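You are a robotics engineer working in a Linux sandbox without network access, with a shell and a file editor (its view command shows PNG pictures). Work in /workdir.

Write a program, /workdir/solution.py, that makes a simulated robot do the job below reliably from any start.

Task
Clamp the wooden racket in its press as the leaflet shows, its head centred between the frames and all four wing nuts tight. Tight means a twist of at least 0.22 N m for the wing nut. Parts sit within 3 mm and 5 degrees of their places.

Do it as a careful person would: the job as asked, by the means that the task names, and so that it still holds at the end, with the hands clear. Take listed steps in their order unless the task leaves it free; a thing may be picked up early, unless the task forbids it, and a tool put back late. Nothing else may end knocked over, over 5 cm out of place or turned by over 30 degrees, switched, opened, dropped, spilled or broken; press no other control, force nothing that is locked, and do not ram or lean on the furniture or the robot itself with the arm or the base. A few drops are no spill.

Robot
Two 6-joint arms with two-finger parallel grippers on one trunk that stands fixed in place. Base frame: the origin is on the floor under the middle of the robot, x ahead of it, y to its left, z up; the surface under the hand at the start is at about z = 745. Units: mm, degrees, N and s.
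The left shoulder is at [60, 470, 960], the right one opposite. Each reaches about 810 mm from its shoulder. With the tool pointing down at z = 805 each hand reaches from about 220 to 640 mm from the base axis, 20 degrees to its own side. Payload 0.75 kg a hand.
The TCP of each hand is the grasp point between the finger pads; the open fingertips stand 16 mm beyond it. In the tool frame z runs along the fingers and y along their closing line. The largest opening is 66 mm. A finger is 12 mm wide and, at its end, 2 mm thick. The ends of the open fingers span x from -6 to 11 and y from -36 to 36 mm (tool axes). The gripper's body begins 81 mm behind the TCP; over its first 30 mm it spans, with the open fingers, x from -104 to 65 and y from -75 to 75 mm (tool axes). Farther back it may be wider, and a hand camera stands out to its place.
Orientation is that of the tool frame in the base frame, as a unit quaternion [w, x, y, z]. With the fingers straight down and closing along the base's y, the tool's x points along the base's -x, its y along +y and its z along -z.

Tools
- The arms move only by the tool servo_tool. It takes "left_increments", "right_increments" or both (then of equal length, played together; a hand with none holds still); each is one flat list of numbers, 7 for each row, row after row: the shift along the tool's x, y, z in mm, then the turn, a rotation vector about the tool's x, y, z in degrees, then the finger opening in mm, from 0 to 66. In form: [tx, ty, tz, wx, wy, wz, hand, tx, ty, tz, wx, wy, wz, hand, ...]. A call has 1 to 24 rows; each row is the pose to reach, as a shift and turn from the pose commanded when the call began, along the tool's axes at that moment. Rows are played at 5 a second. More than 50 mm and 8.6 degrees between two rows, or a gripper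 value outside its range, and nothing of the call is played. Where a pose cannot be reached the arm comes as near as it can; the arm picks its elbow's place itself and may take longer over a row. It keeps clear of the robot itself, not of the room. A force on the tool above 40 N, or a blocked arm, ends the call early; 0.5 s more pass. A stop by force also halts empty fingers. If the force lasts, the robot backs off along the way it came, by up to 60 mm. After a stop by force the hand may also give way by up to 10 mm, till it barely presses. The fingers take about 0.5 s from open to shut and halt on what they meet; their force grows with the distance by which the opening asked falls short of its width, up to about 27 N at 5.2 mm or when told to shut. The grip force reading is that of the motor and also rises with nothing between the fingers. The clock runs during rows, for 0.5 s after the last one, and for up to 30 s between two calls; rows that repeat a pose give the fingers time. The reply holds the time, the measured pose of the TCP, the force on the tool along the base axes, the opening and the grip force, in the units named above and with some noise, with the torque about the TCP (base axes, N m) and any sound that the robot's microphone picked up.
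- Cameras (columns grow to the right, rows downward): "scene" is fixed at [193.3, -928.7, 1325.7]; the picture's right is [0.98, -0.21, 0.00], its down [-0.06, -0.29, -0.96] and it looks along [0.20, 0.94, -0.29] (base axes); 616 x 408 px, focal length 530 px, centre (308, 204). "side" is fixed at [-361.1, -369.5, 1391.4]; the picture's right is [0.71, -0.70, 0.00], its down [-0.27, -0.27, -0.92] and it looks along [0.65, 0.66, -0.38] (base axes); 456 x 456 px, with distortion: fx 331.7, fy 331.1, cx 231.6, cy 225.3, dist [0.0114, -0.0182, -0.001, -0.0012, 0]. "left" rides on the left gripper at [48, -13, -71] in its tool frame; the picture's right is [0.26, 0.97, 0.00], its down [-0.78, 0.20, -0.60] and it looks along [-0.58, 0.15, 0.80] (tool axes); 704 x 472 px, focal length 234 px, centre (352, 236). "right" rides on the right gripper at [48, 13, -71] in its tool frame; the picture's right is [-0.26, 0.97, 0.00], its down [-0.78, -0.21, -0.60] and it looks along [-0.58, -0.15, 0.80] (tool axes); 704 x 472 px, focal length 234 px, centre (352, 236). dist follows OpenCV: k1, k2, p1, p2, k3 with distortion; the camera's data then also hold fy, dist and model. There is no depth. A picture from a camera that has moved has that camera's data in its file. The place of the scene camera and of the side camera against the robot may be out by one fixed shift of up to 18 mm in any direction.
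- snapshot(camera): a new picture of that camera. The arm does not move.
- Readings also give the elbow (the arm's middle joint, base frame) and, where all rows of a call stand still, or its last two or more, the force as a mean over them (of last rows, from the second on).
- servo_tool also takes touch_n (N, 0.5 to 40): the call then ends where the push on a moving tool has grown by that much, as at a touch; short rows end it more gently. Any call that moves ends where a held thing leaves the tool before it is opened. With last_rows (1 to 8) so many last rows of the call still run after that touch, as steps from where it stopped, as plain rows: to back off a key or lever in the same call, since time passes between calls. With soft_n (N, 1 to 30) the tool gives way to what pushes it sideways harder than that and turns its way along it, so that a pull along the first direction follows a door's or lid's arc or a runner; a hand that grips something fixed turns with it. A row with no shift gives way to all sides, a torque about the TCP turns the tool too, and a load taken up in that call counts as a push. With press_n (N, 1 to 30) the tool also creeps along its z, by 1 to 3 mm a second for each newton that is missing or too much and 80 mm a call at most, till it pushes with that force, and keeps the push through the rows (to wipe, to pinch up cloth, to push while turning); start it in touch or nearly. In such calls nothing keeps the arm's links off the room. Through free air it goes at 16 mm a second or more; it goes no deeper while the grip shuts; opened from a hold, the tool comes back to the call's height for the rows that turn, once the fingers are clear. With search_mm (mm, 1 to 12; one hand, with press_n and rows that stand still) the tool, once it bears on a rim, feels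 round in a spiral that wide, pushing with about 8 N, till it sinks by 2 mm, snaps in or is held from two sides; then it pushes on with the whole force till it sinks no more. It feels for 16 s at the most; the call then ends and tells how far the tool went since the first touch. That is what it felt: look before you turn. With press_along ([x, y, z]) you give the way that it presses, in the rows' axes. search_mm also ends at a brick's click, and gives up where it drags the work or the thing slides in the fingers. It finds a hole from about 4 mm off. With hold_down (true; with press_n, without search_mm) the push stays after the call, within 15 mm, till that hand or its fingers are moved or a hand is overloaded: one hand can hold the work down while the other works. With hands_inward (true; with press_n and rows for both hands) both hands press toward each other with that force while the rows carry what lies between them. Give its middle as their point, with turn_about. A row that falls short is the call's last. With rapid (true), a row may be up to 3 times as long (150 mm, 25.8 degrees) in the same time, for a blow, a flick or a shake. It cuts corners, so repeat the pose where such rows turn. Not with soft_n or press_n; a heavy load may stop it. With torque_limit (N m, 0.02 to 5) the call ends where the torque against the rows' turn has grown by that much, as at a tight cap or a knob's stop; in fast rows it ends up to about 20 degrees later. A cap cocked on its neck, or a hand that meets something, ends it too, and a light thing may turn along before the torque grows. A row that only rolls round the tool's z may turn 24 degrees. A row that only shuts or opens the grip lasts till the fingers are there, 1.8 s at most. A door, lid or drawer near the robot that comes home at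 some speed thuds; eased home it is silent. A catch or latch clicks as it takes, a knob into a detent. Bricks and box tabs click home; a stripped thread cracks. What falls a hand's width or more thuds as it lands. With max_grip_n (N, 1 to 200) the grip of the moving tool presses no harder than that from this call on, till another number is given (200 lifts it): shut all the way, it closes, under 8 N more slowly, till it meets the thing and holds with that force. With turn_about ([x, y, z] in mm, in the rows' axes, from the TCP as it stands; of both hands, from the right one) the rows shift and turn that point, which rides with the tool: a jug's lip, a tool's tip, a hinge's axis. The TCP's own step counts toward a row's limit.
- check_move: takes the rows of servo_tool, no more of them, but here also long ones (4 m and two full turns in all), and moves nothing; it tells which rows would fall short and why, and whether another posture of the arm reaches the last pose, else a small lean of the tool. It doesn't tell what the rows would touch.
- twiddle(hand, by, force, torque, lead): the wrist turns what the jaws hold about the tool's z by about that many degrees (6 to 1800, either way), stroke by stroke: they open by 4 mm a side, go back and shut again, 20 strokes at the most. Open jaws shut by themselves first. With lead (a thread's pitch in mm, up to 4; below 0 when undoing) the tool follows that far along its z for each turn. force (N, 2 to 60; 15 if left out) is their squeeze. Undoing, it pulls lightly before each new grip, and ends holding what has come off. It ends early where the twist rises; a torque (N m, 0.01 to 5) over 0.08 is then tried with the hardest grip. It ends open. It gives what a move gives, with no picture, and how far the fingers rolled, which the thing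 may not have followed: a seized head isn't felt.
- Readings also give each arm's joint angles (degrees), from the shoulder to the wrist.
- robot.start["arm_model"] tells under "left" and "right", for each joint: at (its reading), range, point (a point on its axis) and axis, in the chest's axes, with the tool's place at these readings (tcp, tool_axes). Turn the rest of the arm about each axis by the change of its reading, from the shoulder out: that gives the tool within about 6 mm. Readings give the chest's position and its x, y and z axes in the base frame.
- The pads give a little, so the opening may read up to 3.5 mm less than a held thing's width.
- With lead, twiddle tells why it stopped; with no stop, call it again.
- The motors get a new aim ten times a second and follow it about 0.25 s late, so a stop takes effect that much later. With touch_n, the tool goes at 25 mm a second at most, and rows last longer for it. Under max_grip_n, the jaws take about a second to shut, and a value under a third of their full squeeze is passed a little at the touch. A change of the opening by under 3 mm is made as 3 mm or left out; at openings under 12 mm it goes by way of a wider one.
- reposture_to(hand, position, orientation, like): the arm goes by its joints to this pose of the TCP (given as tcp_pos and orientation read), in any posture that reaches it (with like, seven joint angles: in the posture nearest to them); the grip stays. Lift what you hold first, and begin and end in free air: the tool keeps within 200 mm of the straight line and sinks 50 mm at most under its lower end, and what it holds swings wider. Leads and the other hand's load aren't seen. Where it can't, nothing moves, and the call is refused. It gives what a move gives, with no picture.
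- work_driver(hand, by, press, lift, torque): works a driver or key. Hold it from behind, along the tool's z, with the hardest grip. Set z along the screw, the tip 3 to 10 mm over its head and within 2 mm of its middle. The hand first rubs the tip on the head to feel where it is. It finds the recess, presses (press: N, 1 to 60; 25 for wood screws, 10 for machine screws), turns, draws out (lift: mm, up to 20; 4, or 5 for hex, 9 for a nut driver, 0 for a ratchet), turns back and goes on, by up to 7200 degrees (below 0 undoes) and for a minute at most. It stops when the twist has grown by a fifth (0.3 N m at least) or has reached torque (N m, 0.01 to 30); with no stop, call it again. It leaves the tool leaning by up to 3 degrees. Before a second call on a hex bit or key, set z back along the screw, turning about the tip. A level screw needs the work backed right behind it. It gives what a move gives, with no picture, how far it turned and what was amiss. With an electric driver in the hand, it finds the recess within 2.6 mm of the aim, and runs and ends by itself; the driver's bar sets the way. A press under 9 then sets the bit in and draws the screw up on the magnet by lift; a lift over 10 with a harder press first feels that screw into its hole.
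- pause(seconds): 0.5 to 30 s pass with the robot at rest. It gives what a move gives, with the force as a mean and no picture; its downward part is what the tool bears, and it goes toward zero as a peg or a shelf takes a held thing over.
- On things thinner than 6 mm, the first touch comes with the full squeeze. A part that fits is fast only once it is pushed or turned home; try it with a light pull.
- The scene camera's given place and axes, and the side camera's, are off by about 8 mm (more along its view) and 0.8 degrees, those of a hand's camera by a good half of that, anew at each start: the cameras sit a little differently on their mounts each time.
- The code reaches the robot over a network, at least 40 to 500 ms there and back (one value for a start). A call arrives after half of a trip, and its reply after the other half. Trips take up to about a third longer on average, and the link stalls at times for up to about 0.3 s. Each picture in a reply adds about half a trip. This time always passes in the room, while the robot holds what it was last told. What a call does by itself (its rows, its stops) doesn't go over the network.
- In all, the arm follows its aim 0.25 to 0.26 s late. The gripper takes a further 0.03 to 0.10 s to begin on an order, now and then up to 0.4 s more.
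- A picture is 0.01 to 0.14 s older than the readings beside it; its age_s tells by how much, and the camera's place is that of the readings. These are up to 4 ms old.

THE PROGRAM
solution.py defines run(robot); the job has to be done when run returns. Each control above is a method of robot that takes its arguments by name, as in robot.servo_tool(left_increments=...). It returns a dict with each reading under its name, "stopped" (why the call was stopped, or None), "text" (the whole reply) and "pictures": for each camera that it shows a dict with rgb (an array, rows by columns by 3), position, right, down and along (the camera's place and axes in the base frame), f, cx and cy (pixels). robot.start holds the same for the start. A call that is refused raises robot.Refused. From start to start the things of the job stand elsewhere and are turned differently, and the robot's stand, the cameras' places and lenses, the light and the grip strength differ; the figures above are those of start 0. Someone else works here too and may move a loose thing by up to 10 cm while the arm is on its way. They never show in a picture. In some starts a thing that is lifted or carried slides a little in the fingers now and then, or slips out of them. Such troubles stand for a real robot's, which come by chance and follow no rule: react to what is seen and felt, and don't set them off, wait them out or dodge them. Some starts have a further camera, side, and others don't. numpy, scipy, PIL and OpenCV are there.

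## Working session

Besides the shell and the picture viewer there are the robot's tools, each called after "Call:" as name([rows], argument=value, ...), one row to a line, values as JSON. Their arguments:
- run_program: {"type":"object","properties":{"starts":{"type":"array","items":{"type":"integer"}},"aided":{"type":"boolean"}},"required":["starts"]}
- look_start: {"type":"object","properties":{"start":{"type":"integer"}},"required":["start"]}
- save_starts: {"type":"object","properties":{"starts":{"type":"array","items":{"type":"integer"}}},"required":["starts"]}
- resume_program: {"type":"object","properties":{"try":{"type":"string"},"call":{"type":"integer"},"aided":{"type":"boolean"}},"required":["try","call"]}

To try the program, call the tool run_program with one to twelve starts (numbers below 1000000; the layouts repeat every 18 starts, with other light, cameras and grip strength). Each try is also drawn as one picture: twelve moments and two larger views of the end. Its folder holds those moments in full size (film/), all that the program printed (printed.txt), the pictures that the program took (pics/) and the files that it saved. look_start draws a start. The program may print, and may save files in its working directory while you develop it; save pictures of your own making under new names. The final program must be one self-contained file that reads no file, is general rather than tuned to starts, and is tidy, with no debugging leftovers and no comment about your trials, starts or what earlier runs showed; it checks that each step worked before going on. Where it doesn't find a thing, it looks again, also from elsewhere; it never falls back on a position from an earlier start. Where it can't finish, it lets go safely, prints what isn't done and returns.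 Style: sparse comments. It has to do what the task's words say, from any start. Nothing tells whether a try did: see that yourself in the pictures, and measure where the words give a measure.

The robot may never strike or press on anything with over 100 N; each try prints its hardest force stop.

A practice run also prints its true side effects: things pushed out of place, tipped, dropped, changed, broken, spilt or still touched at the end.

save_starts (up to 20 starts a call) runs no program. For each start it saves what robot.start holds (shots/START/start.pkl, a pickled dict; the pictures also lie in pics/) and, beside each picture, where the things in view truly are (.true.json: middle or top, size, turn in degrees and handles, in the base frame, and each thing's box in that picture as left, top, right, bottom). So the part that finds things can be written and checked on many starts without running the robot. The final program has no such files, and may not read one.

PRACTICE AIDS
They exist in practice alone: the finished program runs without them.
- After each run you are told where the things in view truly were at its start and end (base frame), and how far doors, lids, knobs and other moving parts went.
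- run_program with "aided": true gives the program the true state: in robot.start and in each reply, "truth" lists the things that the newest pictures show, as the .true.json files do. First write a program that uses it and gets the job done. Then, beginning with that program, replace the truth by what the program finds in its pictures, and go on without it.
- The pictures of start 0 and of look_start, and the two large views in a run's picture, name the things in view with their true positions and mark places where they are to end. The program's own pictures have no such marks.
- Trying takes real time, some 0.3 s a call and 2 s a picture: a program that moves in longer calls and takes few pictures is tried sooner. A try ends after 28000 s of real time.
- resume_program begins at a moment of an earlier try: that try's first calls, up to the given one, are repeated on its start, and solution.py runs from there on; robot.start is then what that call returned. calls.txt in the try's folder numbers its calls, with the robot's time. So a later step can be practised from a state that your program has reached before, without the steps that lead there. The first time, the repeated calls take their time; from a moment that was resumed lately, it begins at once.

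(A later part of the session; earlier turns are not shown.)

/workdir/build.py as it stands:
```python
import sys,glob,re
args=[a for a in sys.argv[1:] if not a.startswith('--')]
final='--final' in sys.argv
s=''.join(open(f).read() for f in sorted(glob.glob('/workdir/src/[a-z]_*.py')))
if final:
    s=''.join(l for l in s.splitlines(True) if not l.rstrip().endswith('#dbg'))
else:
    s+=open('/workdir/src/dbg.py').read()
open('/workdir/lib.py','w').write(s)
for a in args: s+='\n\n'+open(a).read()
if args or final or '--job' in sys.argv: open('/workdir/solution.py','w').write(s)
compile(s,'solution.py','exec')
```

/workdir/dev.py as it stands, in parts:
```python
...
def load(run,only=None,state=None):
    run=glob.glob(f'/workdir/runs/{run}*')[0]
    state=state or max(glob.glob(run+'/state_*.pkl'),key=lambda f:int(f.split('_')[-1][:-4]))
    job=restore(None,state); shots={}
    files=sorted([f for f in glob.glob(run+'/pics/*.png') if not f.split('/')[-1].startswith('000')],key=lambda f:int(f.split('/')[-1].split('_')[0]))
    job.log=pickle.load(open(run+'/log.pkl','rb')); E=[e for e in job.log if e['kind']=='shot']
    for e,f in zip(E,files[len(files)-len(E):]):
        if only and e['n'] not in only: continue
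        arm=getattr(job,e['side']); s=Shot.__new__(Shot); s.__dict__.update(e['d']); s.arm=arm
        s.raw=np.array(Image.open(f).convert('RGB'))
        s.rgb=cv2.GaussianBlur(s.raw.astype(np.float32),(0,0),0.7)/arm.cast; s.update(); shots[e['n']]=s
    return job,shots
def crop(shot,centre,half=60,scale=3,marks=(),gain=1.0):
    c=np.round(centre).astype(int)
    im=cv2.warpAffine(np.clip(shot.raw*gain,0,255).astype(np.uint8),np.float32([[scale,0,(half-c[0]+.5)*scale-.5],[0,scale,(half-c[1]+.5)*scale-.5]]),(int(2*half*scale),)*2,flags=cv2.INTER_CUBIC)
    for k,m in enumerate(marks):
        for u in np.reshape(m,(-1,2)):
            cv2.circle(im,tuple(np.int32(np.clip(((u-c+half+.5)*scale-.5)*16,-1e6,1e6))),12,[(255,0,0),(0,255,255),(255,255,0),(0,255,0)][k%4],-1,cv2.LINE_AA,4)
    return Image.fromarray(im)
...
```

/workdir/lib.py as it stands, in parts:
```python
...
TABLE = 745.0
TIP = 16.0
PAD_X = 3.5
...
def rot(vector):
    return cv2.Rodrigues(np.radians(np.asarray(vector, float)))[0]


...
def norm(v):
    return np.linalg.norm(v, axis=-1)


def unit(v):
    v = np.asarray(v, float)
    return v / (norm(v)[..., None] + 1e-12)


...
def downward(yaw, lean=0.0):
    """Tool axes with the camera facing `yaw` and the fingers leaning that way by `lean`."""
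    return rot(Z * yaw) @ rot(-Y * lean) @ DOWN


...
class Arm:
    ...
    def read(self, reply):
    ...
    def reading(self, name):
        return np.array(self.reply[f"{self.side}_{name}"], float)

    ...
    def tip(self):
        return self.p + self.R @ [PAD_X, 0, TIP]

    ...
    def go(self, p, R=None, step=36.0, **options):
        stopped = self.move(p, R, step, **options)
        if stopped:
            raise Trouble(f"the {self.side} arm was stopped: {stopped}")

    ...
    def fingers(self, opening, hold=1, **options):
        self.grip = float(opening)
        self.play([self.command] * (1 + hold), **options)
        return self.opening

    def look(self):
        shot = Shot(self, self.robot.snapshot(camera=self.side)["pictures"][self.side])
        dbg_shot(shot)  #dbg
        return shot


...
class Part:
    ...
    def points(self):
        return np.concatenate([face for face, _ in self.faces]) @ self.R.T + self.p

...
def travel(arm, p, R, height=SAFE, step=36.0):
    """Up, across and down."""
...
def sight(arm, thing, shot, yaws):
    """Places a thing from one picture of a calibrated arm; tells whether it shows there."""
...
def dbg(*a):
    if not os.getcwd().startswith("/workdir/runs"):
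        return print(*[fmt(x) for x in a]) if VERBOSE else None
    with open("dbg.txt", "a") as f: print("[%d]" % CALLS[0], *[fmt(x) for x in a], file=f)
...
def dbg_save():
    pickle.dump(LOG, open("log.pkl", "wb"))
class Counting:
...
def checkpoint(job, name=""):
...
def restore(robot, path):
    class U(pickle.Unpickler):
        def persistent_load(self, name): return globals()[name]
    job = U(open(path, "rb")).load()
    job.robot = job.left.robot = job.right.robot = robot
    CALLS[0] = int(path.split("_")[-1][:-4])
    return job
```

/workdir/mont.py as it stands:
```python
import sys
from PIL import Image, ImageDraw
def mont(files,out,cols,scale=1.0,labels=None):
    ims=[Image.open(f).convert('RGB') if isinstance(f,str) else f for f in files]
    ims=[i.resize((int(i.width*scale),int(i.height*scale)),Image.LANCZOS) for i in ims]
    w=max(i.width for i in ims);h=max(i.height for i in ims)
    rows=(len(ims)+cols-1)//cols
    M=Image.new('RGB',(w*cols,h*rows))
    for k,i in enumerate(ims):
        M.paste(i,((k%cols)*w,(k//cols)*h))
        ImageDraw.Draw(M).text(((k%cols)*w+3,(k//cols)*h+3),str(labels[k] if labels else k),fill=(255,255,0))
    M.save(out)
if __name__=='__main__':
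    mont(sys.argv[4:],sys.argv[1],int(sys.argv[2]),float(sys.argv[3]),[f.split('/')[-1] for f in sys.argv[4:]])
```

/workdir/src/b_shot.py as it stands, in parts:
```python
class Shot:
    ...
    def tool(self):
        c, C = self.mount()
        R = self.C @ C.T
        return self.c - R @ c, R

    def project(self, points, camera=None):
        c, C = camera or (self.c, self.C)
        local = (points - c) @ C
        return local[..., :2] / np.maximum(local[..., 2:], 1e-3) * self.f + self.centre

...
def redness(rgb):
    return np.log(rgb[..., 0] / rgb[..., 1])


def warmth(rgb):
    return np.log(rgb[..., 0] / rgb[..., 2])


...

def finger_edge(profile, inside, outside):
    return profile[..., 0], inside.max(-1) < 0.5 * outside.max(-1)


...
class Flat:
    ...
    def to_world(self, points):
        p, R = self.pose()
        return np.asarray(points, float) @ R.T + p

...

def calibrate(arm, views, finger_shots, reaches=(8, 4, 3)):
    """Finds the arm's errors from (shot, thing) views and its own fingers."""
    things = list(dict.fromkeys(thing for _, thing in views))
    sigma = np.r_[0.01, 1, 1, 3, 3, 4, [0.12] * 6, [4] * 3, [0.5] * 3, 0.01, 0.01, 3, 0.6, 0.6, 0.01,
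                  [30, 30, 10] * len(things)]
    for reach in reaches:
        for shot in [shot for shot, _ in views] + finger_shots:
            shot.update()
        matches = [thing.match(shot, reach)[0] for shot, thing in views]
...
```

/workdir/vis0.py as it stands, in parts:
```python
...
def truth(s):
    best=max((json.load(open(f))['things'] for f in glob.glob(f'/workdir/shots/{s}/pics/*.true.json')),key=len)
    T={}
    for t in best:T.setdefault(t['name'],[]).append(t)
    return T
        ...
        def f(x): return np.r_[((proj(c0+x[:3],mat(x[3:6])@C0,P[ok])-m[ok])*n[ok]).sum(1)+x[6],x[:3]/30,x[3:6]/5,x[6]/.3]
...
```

View /workdir/start0/pics/000_scene.png

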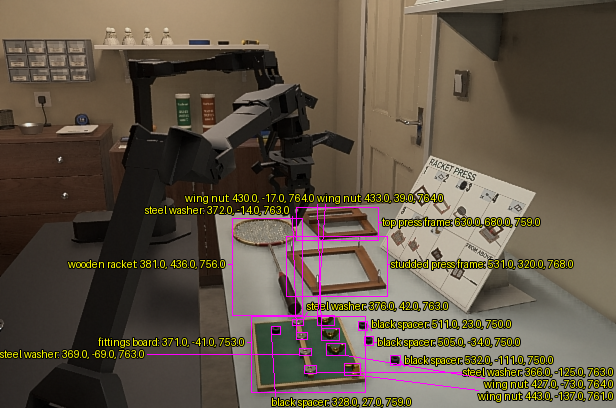

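```bash
cd /workdir && python3 - <<'E'
import json,glob,pickle,numpy as np
from vis0 import truth
np.set_printoptions(precision=0,suppress=True,linewidth=200)
t=truth(0)
print(type(t)); 
for k in (t if isinstance(t,list) else t.items()): print(k)
E
```

```text
<class 'dict'>
('studded press frame', [{'name': 'studded press frame', 'centre': [531.0, 320.0, 768.0], 'size': [266.0, 226.0, 46.0], 'yaw': -90.0, 'tilt': 0, 'foot_top_z': [745.0, 791.0], 'box': [226, 240, 314, 291]}])
('wooden racket', [{'name': 'wooden racket', 'centre': [381.0, 436.0, 756.0], 'size': [667.0, 202.0, 30.0], 'yaw': -90.0, 'tilt': 1, 'foot_top_z': [735.0, 776.0], 'box': [160, 238, 296, 310]}])
('top press frame', [{'name': 'top press frame', 'centre': [630.0, 680.0, 759.0], 'size': [266.0, 226.0, 28.0], 'yaw': -89.0, 'tilt': 0, 'foot_top_z': [745.0, 773.0], 'box': [189, 218, 259, 248]}])
('black spacer', [{'name': 'black spacer', 'centre': [511.0, 23.0, 750.0], 'size': [18.0, 18.0, 10.0], 'yaw': -54.0, 'tilt': 0, 'foot_top_z': [745.0, 754.0], 'box': [335, 300, 341, 305]}, {'name': 'black spacer', 'centre': [328.0, 27.0, 759.0], 'size': [18.0, 18.0, 10.0], 'yaw': 45.0, 'tilt': 0, 'foot_top_z': [754.0, 763.0], 'box': [301, 322, 308, 329]}, {'name': 'black spacer', 'centre': [505.0, -34.0, 750.0], 'size': [18.0, 18.0, 10.0], 'yaw': -88.0, 'tilt': 0, 'foot_top_z': [745.0, 754.0], 'box': [350, 308, 357, 314]}, {'name': 'black spacer', 'centre': [532.0, -111.0, 750.0], 'size': [18.0, 18.0, 10.0], 'yaw': -14.0, 'tilt': 0, 'foot_top_z': [745.0, 754.0], 'box': [378, 315, 386, 322]}])
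('steel washer', [{'name': 'steel washer', 'centre': [376.0, 42.0, 763.0], 'size': [22.0, 22.0, 3.0], 'yaw': 87.0, 'tilt': 0, 'foot_top_z': [762.0, 765.0], 'box': [305, 312, 314, 317]}, {'name': 'steel washer', 'centre': [372.0, -14.0, 763.0], 'size': [22.0, 22.0, 3.0], 'yaw': 87.0, 'tilt': 0, 'foot_top_z': [762.0, 765.0], 'box': [321, 321, 329, 327]}, {'name': 'steel washer', 'centre': [369.0, -69.0, 763.0], 'size': [22.0, 22.0, 3.0], 'yaw': 87.0, 'tilt': 0, 'foot_top_z': [762.0, 765.0], 'box': [338, 331, 347, 337]}, {'name': 'steel washer', 'centre': [366.0, -125.0, 763.0], 'size': [22.0, 22.0, 3.0], 'yaw': 87.0, 'tilt': 0, 'foot_top_z': [762.0, 765.0], 'box': [357, 342, 366, 348]}])
('wing nut', [{'name': 'wing nut', 'centre': [433.0, 39.0, 764.0], 'size': [36.0, 14.0, 20.0], 'yaw': 177.0, 'tilt': 0, 'foot_top_z': [754.0, 774.0], 'box': [317, 302, 325, 310]}, {'name': 'wing nut', 'centre': [430.0, -17.0, 764.0], 'size': [36.0, 14.0, 20.0], 'yaw': 177.0, 'tilt': 0, 'foot_top_z': [754.0, 774.0], 'box': [333, 310, 341, 320]}, {'name': 'wing nut', 'centre': [427.0, -73.0, 764.0], 'size': [36.0, 14.0, 20.0], 'yaw': 177.0, 'tilt': 0, 'foot_top_z': [754.0, 774.0], 'box': [350, 320, 358, 329]}, {'name': 'wing nut', 'centre': [443.0, -137.0, 761.0], 'size': [36.0, 14.0, 20.0], 'yaw': -76.0, 'tilt': 90, 'foot_top_z': [754.0, 768.0], 'box': [371, 330, 385, 339]}])
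('fittings board', [{'name': 'fittings board', 'centre': [371.0, -41.0, 753.0], 'size': [225.0, 190.0, 17.0], 'yaw': -93.0, 'tilt': 0, 'foot_top_z': [745.0, 762.0], 'box': [281, 300, 388, 375]}])
```

```bash
cd /workdir && ls runs/011_start8 runs/012_start8 runs/013_start8 && cat e2.py && grep -h CHECK runs/01[123]*/dbg.txt; sed 's/  */ /g' runs/013_start8/dbg.txt | tail -12 | cut -c1-220; python3 - <<'E'
from vis0 import truth
import numpy as np
for s in range(18):
    T=truth(s); f=np.array(T['studded press frame'][0]['centre'][:2]); b=np.array(T['fittings board'][0]['centre'][:2]); r=T['wooden racket'][0]; t=T['top press frame'][0]
    print(s,'F',f.astype(int),int(T['studded press frame'][0]['yaw']+90),'R',(r['centre'][:2]-f).astype(int),int(r['yaw']+90),'T',(t['centre'][:2]-f).astype(int),int(t['yaw']+90),'B',(b-f).astype(int),int(T['fittings board'][0]['yaw']+90),
     'S',' '.join('%d,%d%s'%(*(p['centre'][:2]-b),'/%d'%p['tilt'] if p['tilt']>3 else '') for p in T['black spacer']),'| N',' '.join('%d,%d/%d'%(*(p['centre'][:2]-b),p['yaw']) for p in T['wing nut'] if p['tilt']>3))
E
```

```text
runs/011_start8:
calls.txt
dbg.txt
film
film.png
log.pkl
pics
printed.txt
solution.py
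state_116.pkl
state_38.pkl
state_93.pkl

runs/012_start8:
calls.txt
dbg.txt
film
film.png
log.pkl
pics
printed.txt
solution.py
state_163.pkl

runs/013_start8:
calls.txt
dbg.txt
film
film.png
log.pkl
pics
printed.txt
solution.py
state_185.pkl
def run(robot):
    robot=Counting(robot)
    try:
        job=restore(robot,'/workdir/runs/012_start8/state_163.pkl'); L=job.left
        L.grip=66; L.go(L.p+Z*60)
        h=job.frame.to_world([-150,325,0])
        for t,yaw,d in ((h,0,300),(h,90,260),(h,-90,260),(h-Y*150,0,180),(h-Y*300,0,200),(h-Y*450,0,200),(job.top.pose()[0],0,300),(job.top.pose()[0],0,170)):
            view(L,t,yaw,d)
        checkpoint(job,'x')
    finally: dbg_save()
[38] CHECKPOINT survey clock 70.20 cpu 5.68
[93] CHECKPOINT before nut clock 141.30 cpu 6.33
[116] CHECKPOINT nut on clock 171.10 cpu 6.62
[163] CHECKPOINT x clock 239.50 cpu 0.64
[185] CHECKPOINT x clock 278.40 cpu 0.85
[185] CHECKPOINT x clock 278.40 cpu 0.85
0 F [531 320] 0 R [-150  116] 0 T [ 99 360] 1 B [-160 -361] -3 S 140,64 -43,68 134,7 161,-70 | N 72,-96/-76
1 F [535 168] 1 R [-153  112] 1 T [165 334] -11 B [-159 -363] 0 S -57,46 124,-43 -60,-28 -43,-91 | N 66,-20/171
2 F [510 258] -1 R [-148  118] -1 T [188 341] 10 B [-151 -352] 1 S -40,-86 126,-6 128,74 163,-49 | N 59,72/145
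3 F [470 164] -1 R [-148  119] -1 T [131 308] -9 B [-134 -375] 3 S -51,44 90,83 -55,-57 141,30 | N 
4 F [481 209] -1 R [-148  118] -1 T [151 338] -24 B [-155 -354] 0 S -42,66 102,-74/45 101,31/44 -48,28 | N 43,88/-101
5 F [471 312] -1 R [-147  120] -1 T [100 323] 0 B [-145 -357] 0 S -36,74 136,60 -47,30 141,0 | N 80,78/-134 76,18/113
6 F [431 370] 0 R [-150  116] 0 T [140 353] 14 B [-155 -365] 0 S 144,-37 132,86 -53,-46 145,-78 | N 70,-22/-180 76,-81/95
7 F [510 311] 0 R [-150  115] 0 T [204 322] -2 B [-130 -372] 4 S -63,57 154,6 -35,-53 -55,7 | N 36,74/151
8 F [470 359] 1 R [-153  112] 1 T [121 370] 8 B [-144 -354] 0 S 106,53 150,51 74,-96 143,-24 | N 70,-63/10
9 F [524 266] 1 R [-151  114] 1 T [114 341] 10 B [-143 -371] 5 S 94,83/43 -63,41 137,67 -53,-89 | N 63,31/56 84,-71/-47
10 F [531 153] 0 R [-150  116] 0 T [132 345] 12 B [-155 -348] 0 S 141,0 -60,28 120,85 -60,-84 | N 75,10/116
11 F [469 317] 1 R [-152  112] 1 T [124 319] 1 B [-140 -361] -1 S -54,-8 134,-86 139,29 -42,-98 | N 40,-15/65
12 F [531 270] 0 R [-150  116] 0 T [120 320] -6 B [-155 -365] 0 S -60,84 104,57/35 158,-66 -60,-84 | N 45,-6/-10
13 F [458 218] 1 R [-151  115] 1 T [140 322] 16 B [-132 -363] 0 S 101,78/47 154,51 -45,15 149,-3 | N 49,10/-126 50,-93/-89
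14 F [462 210] 0 R [-150  116] 0 T [109 325] 0 B [-136 -355] 0 S 109,63 159,42 -41,-7 158,82 | N 
15 F [519 257] 0 R [-150  115] 0 T [174 313] 1 B [-143 -352] 0 S 113,88 107,-56 -44,0 -60,-54 | N 
16 F [531 220] 0 R [-150  116] 0 T [132 350] -7 B [-159 -377] -3 S 143,13 100,-28/45 -54,77 147,92 | N 
17 F [520 214] 1 R [-151  114] 1 T [163 310] 14 B [-144 -359] 0 S 136,-16 -58,5 -53,-68 136,26 | N 48,65/0 49,11/108
```

```bash
cd /workdir && cat > e3.py <<'E'
def say(arm,tag):
    dbg(tag,'tip',arm.tip,'open',arm.opening,float(arm.reading('grasp_force')),'F',arm.reading('force'),arm.reading('ft_torque'))
def run(robot):
    robot=Counting(robot)
    try:
        job=restore(robot,'/workdir/runs/011_start8/state_38.pkl'); L=job.left; F=job.frame
        R=downward(F.place[2]-90)
        p=F.to_world([-87.5,0,2])-R@[PAD_X,0,TIP]
        L.grip=56; travel(L,p+Z*50,R); L.go(p+Z*10); L.go(p,R,step=5); L.fingers(0,hold=3); say(L,'rail')
        L.go(p+Y*75,R,step=10,free=False); say(L,'slid'); L.fingers(56); L.go(L.p+Z*70)
        for d in (150,230):
            p=F.to_world([-153,318-d,3])-R@[PAD_X,0,TIP]
            L.grip=40; travel(L,p+Z*50,R); L.look(); L.go(p+Z*10); L.go(p,R,step=5); L.fingers(0,hold=3); say(L,'shaft'); L.look()
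            L.go(p+Z*90,R,step=12,free=False); say(L,'up'); L.look(); robot.snapshot(camera='scene')
            L.go(p+Z*90+X*60,R,free=False); L.go(p+Z*90,R,free=False); L.look(); robot.snapshot(camera='scene')
            L.go(p+Z*2,R,step=8,free=False); L.fingers(40); L.go(p+Z*60)
        checkpoint(job,'x')
    finally: dbg_save()
E
python3 build.py e3.py
```

```text
(no output)
```

Call:
resume_program(try="011_start8", call=38)

```text
start 8: the program ran to its end; ended at 135 s after 44 calls; force stops 0; side effects: none; picture: runs/014_start8/film.png
truly, at the start (base frame, mm): studded press frame middle [470.0, 359.0, 768.0], turned -89.0 degrees; wooden racket middle [317.0, 471.0, 756.0], turned -89.0 degrees; top press frame middle [591.0, 729.0, 759.0], turned -82.0 degrees; black spacer middle [432.0, 58.0, 750.0], turned -114.0 degrees; steel washer middle [326.0, 89.0, 763.0], turned 90.0 degrees; black spacer middle [476.0, 56.0, 750.0], turned 48.0 degrees; steel washer middle [326.0, 33.0, 763.0], turned 90.0 degrees; black spacer middle [400.0, -91.0, 759.0], turned -6.0 degrees; steel washer middle [326.0, -23.0, 763.0], turned 90.0 degrees; black spacer middle [469.0, -19.0, 750.0], turned 102.0 degrees; steel washer middle [326.0, -79.0, 763.0], turned 90.0 degrees; wing nut middle [384.0, 89.0, 764.0], turned -180.0 degrees; wing nut middle [384.0, 33.0, 764.0], turned -180.0 degrees; wing nut middle [384.0, -23.0, 764.0], turned 180.0 degrees; wing nut middle [396.0, -58.0, 761.0], turned 10.0 degrees; fittings board middle [326.0, 5.0, 753.0], turned -90.0 degrees
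truly, at the end (base frame, mm): studded press frame middle [468.0, 424.0, 768.0], turned -93.0 degrees; wooden racket middle [314.0, 469.0, 756.0], turned -88.0 degrees; top press frame middle [591.0, 729.0, 759.0], turned -82.0 degrees; black spacer middle [432.0, 58.0, 750.0], turned -114.0 degrees; steel washer middle [326.0, 89.0, 763.0], turned 90.0 degrees; black spacer middle [476.0, 56.0, 750.0], turned 48.0 degrees; steel washer middle [326.0, 33.0, 763.0], turned 90.0 degrees; black spacer middle [400.0, -91.0, 759.0], turned -6.0 degrees; steel washer middle [326.0, -23.0, 763.0], turned 90.0 degrees; black spacer middle [469.0, -19.0, 750.0], turned 102.0 degrees; steel washer middle [326.0, -79.0, 763.0], turned 90.0 degrees; wing nut middle [384.0, 89.0, 764.0], turned -180.0 degrees; wing nut middle [384.0, 33.0, 764.0], turned -180.0 degrees; wing nut middle [384.0, -23.0, 764.0], turned 180.0 degrees; wing nut middle [396.0, -58.0, 761.0], turned 10.0 degrees; white butt cap middle [471.0, -439.0, 760.0], turned -90.0 degrees
```

```bash
cd /workdir && sed 's/  */ /g' runs/014_start8/dbg.txt | cut -c1-200; ls runs/014_start8/pics | grep png | tr '\n' ' '; cat runs/014_start8/printed.txt | tail -5
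```

```text
[43] rail tip [385.41 355.1 746.58] open 30.10 33.10 F [-4.5 2.5 2. ] [-0.06 -0.23 0.1 ]
[44] slid tip [383.94 427.25 746.11] open 29.40 33.00 F [ 2.9 -0.9 -4.4] [-0.01 0.26 0. ]
[53] shaft tip [317.27 521.99 746.83] open 6.80 33.00 F [-1.2 0.2 7.2] [-0.03 0.16 0.05]
[55] up tip [316.15 523.35 837.87] open 6.80 32.90 F [-0.4 0.2 -4.6] [ 0.1 -0.11 -0.04]
[71] shaft tip [318.01 442.73 747.71] open 6.20 32.80 F [1.3 0.2 6.1] [-0.01 0.14 -0.02]
[73] up tip [317.91 442.96 837.75] open 6.20 32.40 F [-0.3 -0.9 -4.2] [-0.02 -0.13 -0.05]
[82] CHECKPOINT x clock 134.90 cpu 0.75
048_left.png 064_left.png 069_left.png 071_left.png 072_scene.png 075_left.png 076_scene.png 084_left.png 089_left.png 092_left.png 093_scene.png 096_left.png 097_scene.png 
```

```bash
cd /workdir && python3 - <<'E'
from mont import mont
from PIL import Image
d='runs/014_start8/pics/'
ims=[Image.open(d+'076_scene.png').crop((150,130,450,330)).resize((600,400)),Image.open(d+'097_scene.png').crop((150,130,450,330)).resize((600,400)),Image.open(d+'075_left.png').resize((600,400)),Image.open(d+'096_left.png').resize((600,400))]
mont(ims,'v/a.png',2)
E
```

```text
(no output)
```

View /workdir/v/a.png

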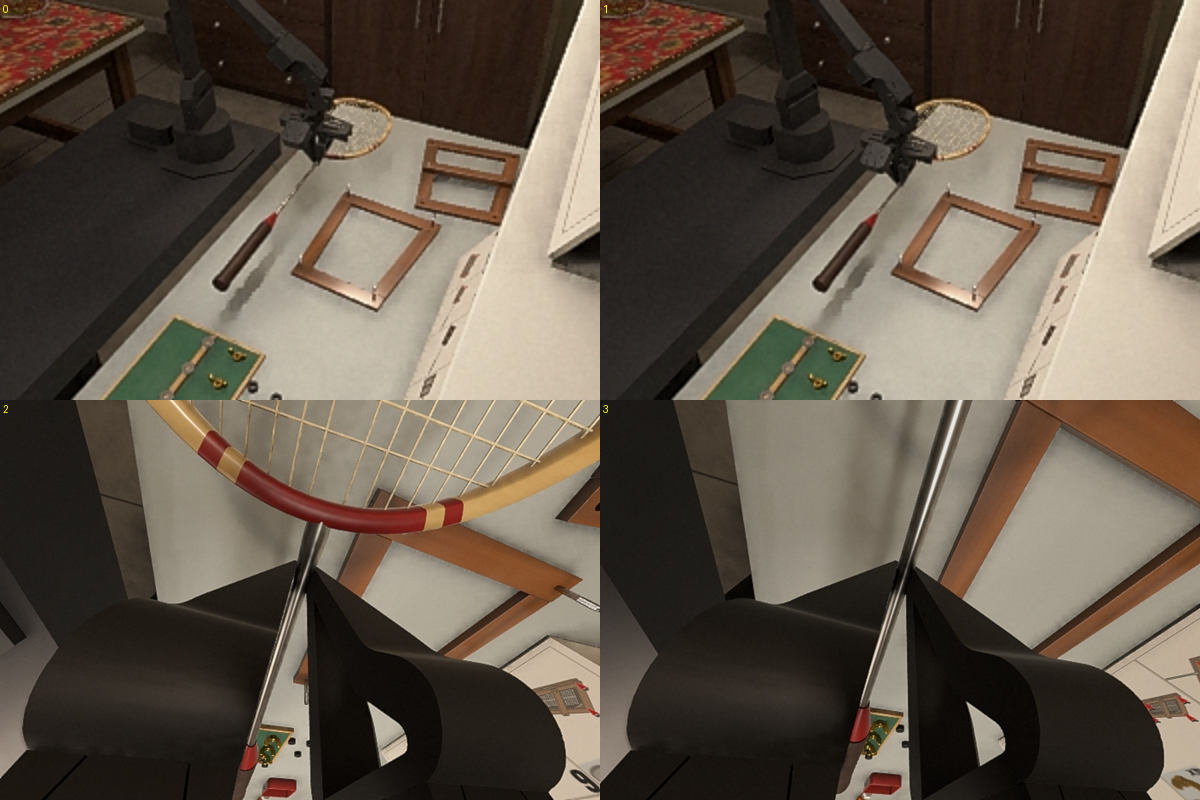

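```bash
cd /workdir
python3 - <<'E'
import re
s=open('/workdir/src/b_shot.py').read()
s=s.replace('''def finger_edge(''','''def rim_edge(profile, inside, outside):
    return profile[..., 2] - profile[..., 1], Racket.coloured(inside)


def finger_edge(''')
s=s.replace('''def calibrate(arm''','''class Racket(Flat):
    """Its origin is the middle of the head's underside, its y axis points away from the handle."""
    name = "racket"
    TUBE = np.array([3.83, 5.35])
    edge = staticmethod(rim_edge)
    halo = 0.0

    @staticmethod
    def radius(a):
        """From the head's middle to the middle of its rim, at an angle from the tip."""
        oval = 1 / np.hypot(np.sin(a) / 96.87, np.cos(a) / 124.84)
        return (oval + np.sin(2 * a) ** 2 * (3.33 + 2.42 * np.cos(a) + 1.75 * np.cos(2 * a))
                + 0.53 * np.sin(a) ** 2 * np.cos(a))

    def rim(self, a):
        return np.c_[self.radius(a) * np.sin(a), self.radius(a) * np.cos(a), np.full(len(a), self.TUBE[1])]

    def pose(self, place=None):
        """Lying on the table, it is tipped by its thick handle."""
        p, R = super().pose(place)
        return (p + 0.9 * Z, R @ rot(-0.72 * X)) if self.z == TABLE else (p, R)

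    def outline(self, eye):
        a = np.radians(np.arange(-146, 147, 2.5))
        rim = self.rim(a)
        tangents = unit(self.rim(a + 0.01) - self.rim(a - 0.01))
        lines = []
        for side in (1, -1):
            normals = side * unit(np.cross(tangents, rim - eye))
            stretched = normals * self.TUBE[[0, 0, 1]]
            lines.append(np.stack([rim + unit(stretched) * self.TUBE[[0, 0, 1]], tangents, normals]))
        return np.concatenate(lines, 1)

    def covers(self, points):
        return np.abs(norm(points[..., :2]) - self.radius(np.arctan2(points[..., 0], points[..., 1]))) < 4.5

    @staticmethod
    def coloured(rgb):
        return (np.abs(redness(rgb) - 0.27) < 0.16) & (warmth(rgb) > 0.4)


def calibrate(arm''')
open('/workdir/src/b_shot.py','w').write(s)
E
python3 build.py; cat > an10.py <<'E'
from dev import *
job,sh=load('013_start8'); print(list(sh), job.frame.place, job.top.place)
g=175/np.median([np.percentile(s.rgb[...,1],80) for s in sh.values()])
for s in sh.values(): s.rgb*=g
r=Racket()
for n,s in list(sh.items())[:5]:
    t=time.time(); print(n,sight(job.left,r,s,np.arange(-40,41,4.0)),r.place,time.time()-t)
job,sh=load('014_start8')
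L=job.left
for n,s in sh.items():
    if s.opening<10:
        p,R=s.tool(); print(n,p,s.project(np.array([[317,679-342,p[2]-16+8.5+2.5]])))
ks=[k for k,s in sh.items() if s.opening<10]
ims=[]
for k in ks:
    s=sh[k]; ims.append(crop(s,[300,400],60,3))
mont(ims,'v/a.png',6)
E
python3 an10.py
```

```text
[167, 169, 172, 175, 178, 180, 182, 185] [472.31 357.16   0.66] [595.51 727.5    7.33]
candidate Racket [316. 672.   4.] 0.51
track Racket [316.28 675.25   1.21] [ 0.28  3.25 -2.79] 0.90 [0.08 0.19 0.24]
167 True [316.28 675.25   1.21] 0.10836291313171387
candidate Racket [316. 672.   0.] 0.46
track Racket [316.08 674.77   1.09] [0.08 2.77 1.09] 0.90 [0.09 0.19 0.25]
169 True [316.08 674.77   1.09] 0.10009646415710449
candidate Racket [468. 372.  12.] 0.36
track Racket [468.57 356.94   9.27] [  0.57 -15.06  -2.73] 0.19 [0.52 1.38 1.47]
172 False [316.08 674.77   1.09] 0.09942388534545898
175 False [316.08 674.77   1.09] 0.09093642234802246
178 False [316.08 674.77   1.09] 0.09052157402038574
54 [317.13 518.79 762.64] [[289.11 405.1 ]]
56 [316.04 520.25 853.73] [[289.81 406.29]]
60 [316.24 519.98 853.45] [[289.2  405.33]]
72 [318.17 439.58 763.78] [[302.74 358.81]]
74 [317.74 440.11 854.16] [[303.9  359.17]]
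78 [317.96 440.42 852.91] [[301.7  359.31]]
```

View /workdir/v/a.png

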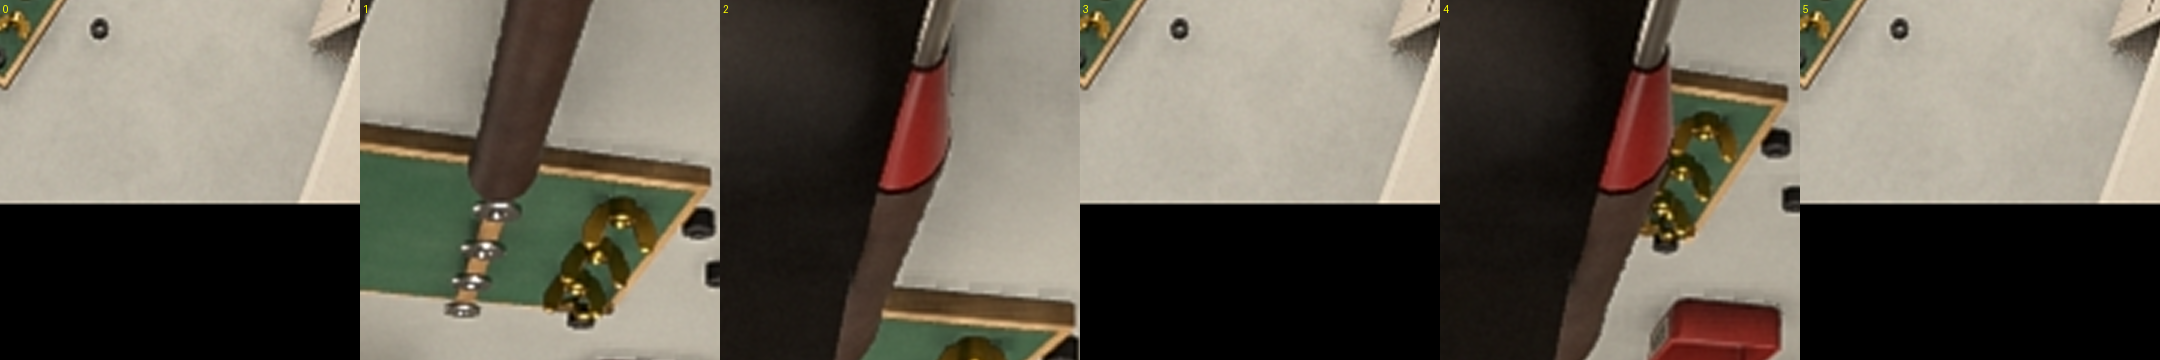

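```bash
cd /workdir && sed -i "s/if not f.split('\/')\[-1\].startswith('000')\]/if not f.split('\/')[-1].startswith('000') and ('left' in f or 'right' in f)]/" dev.py && python3 - <<'E'
from dev import *
job,sh=load('014_start8')
for k,s in sh.items():
    if s.opening<10:
        m=(redness(s.rgb+4)>0.7)&(s.rgb[...,0]>70); m[:330]=0; m[:,:200]=0; m[:,312:]=0
        ys,xs=np.nonzero(m); print(k,np.percentile(ys,2),np.median(ys),np.median(xs),len(ys))
E
```

```text
54 410.0 425.0 292.0 374
56 410.0 425.0 292.0 397
60 409.0 424.0 292.0 397
72 366.0 388.0 305.0 454
74 366.0 389.0 305.0 452
78 367.0 389.0 305.0 451
```

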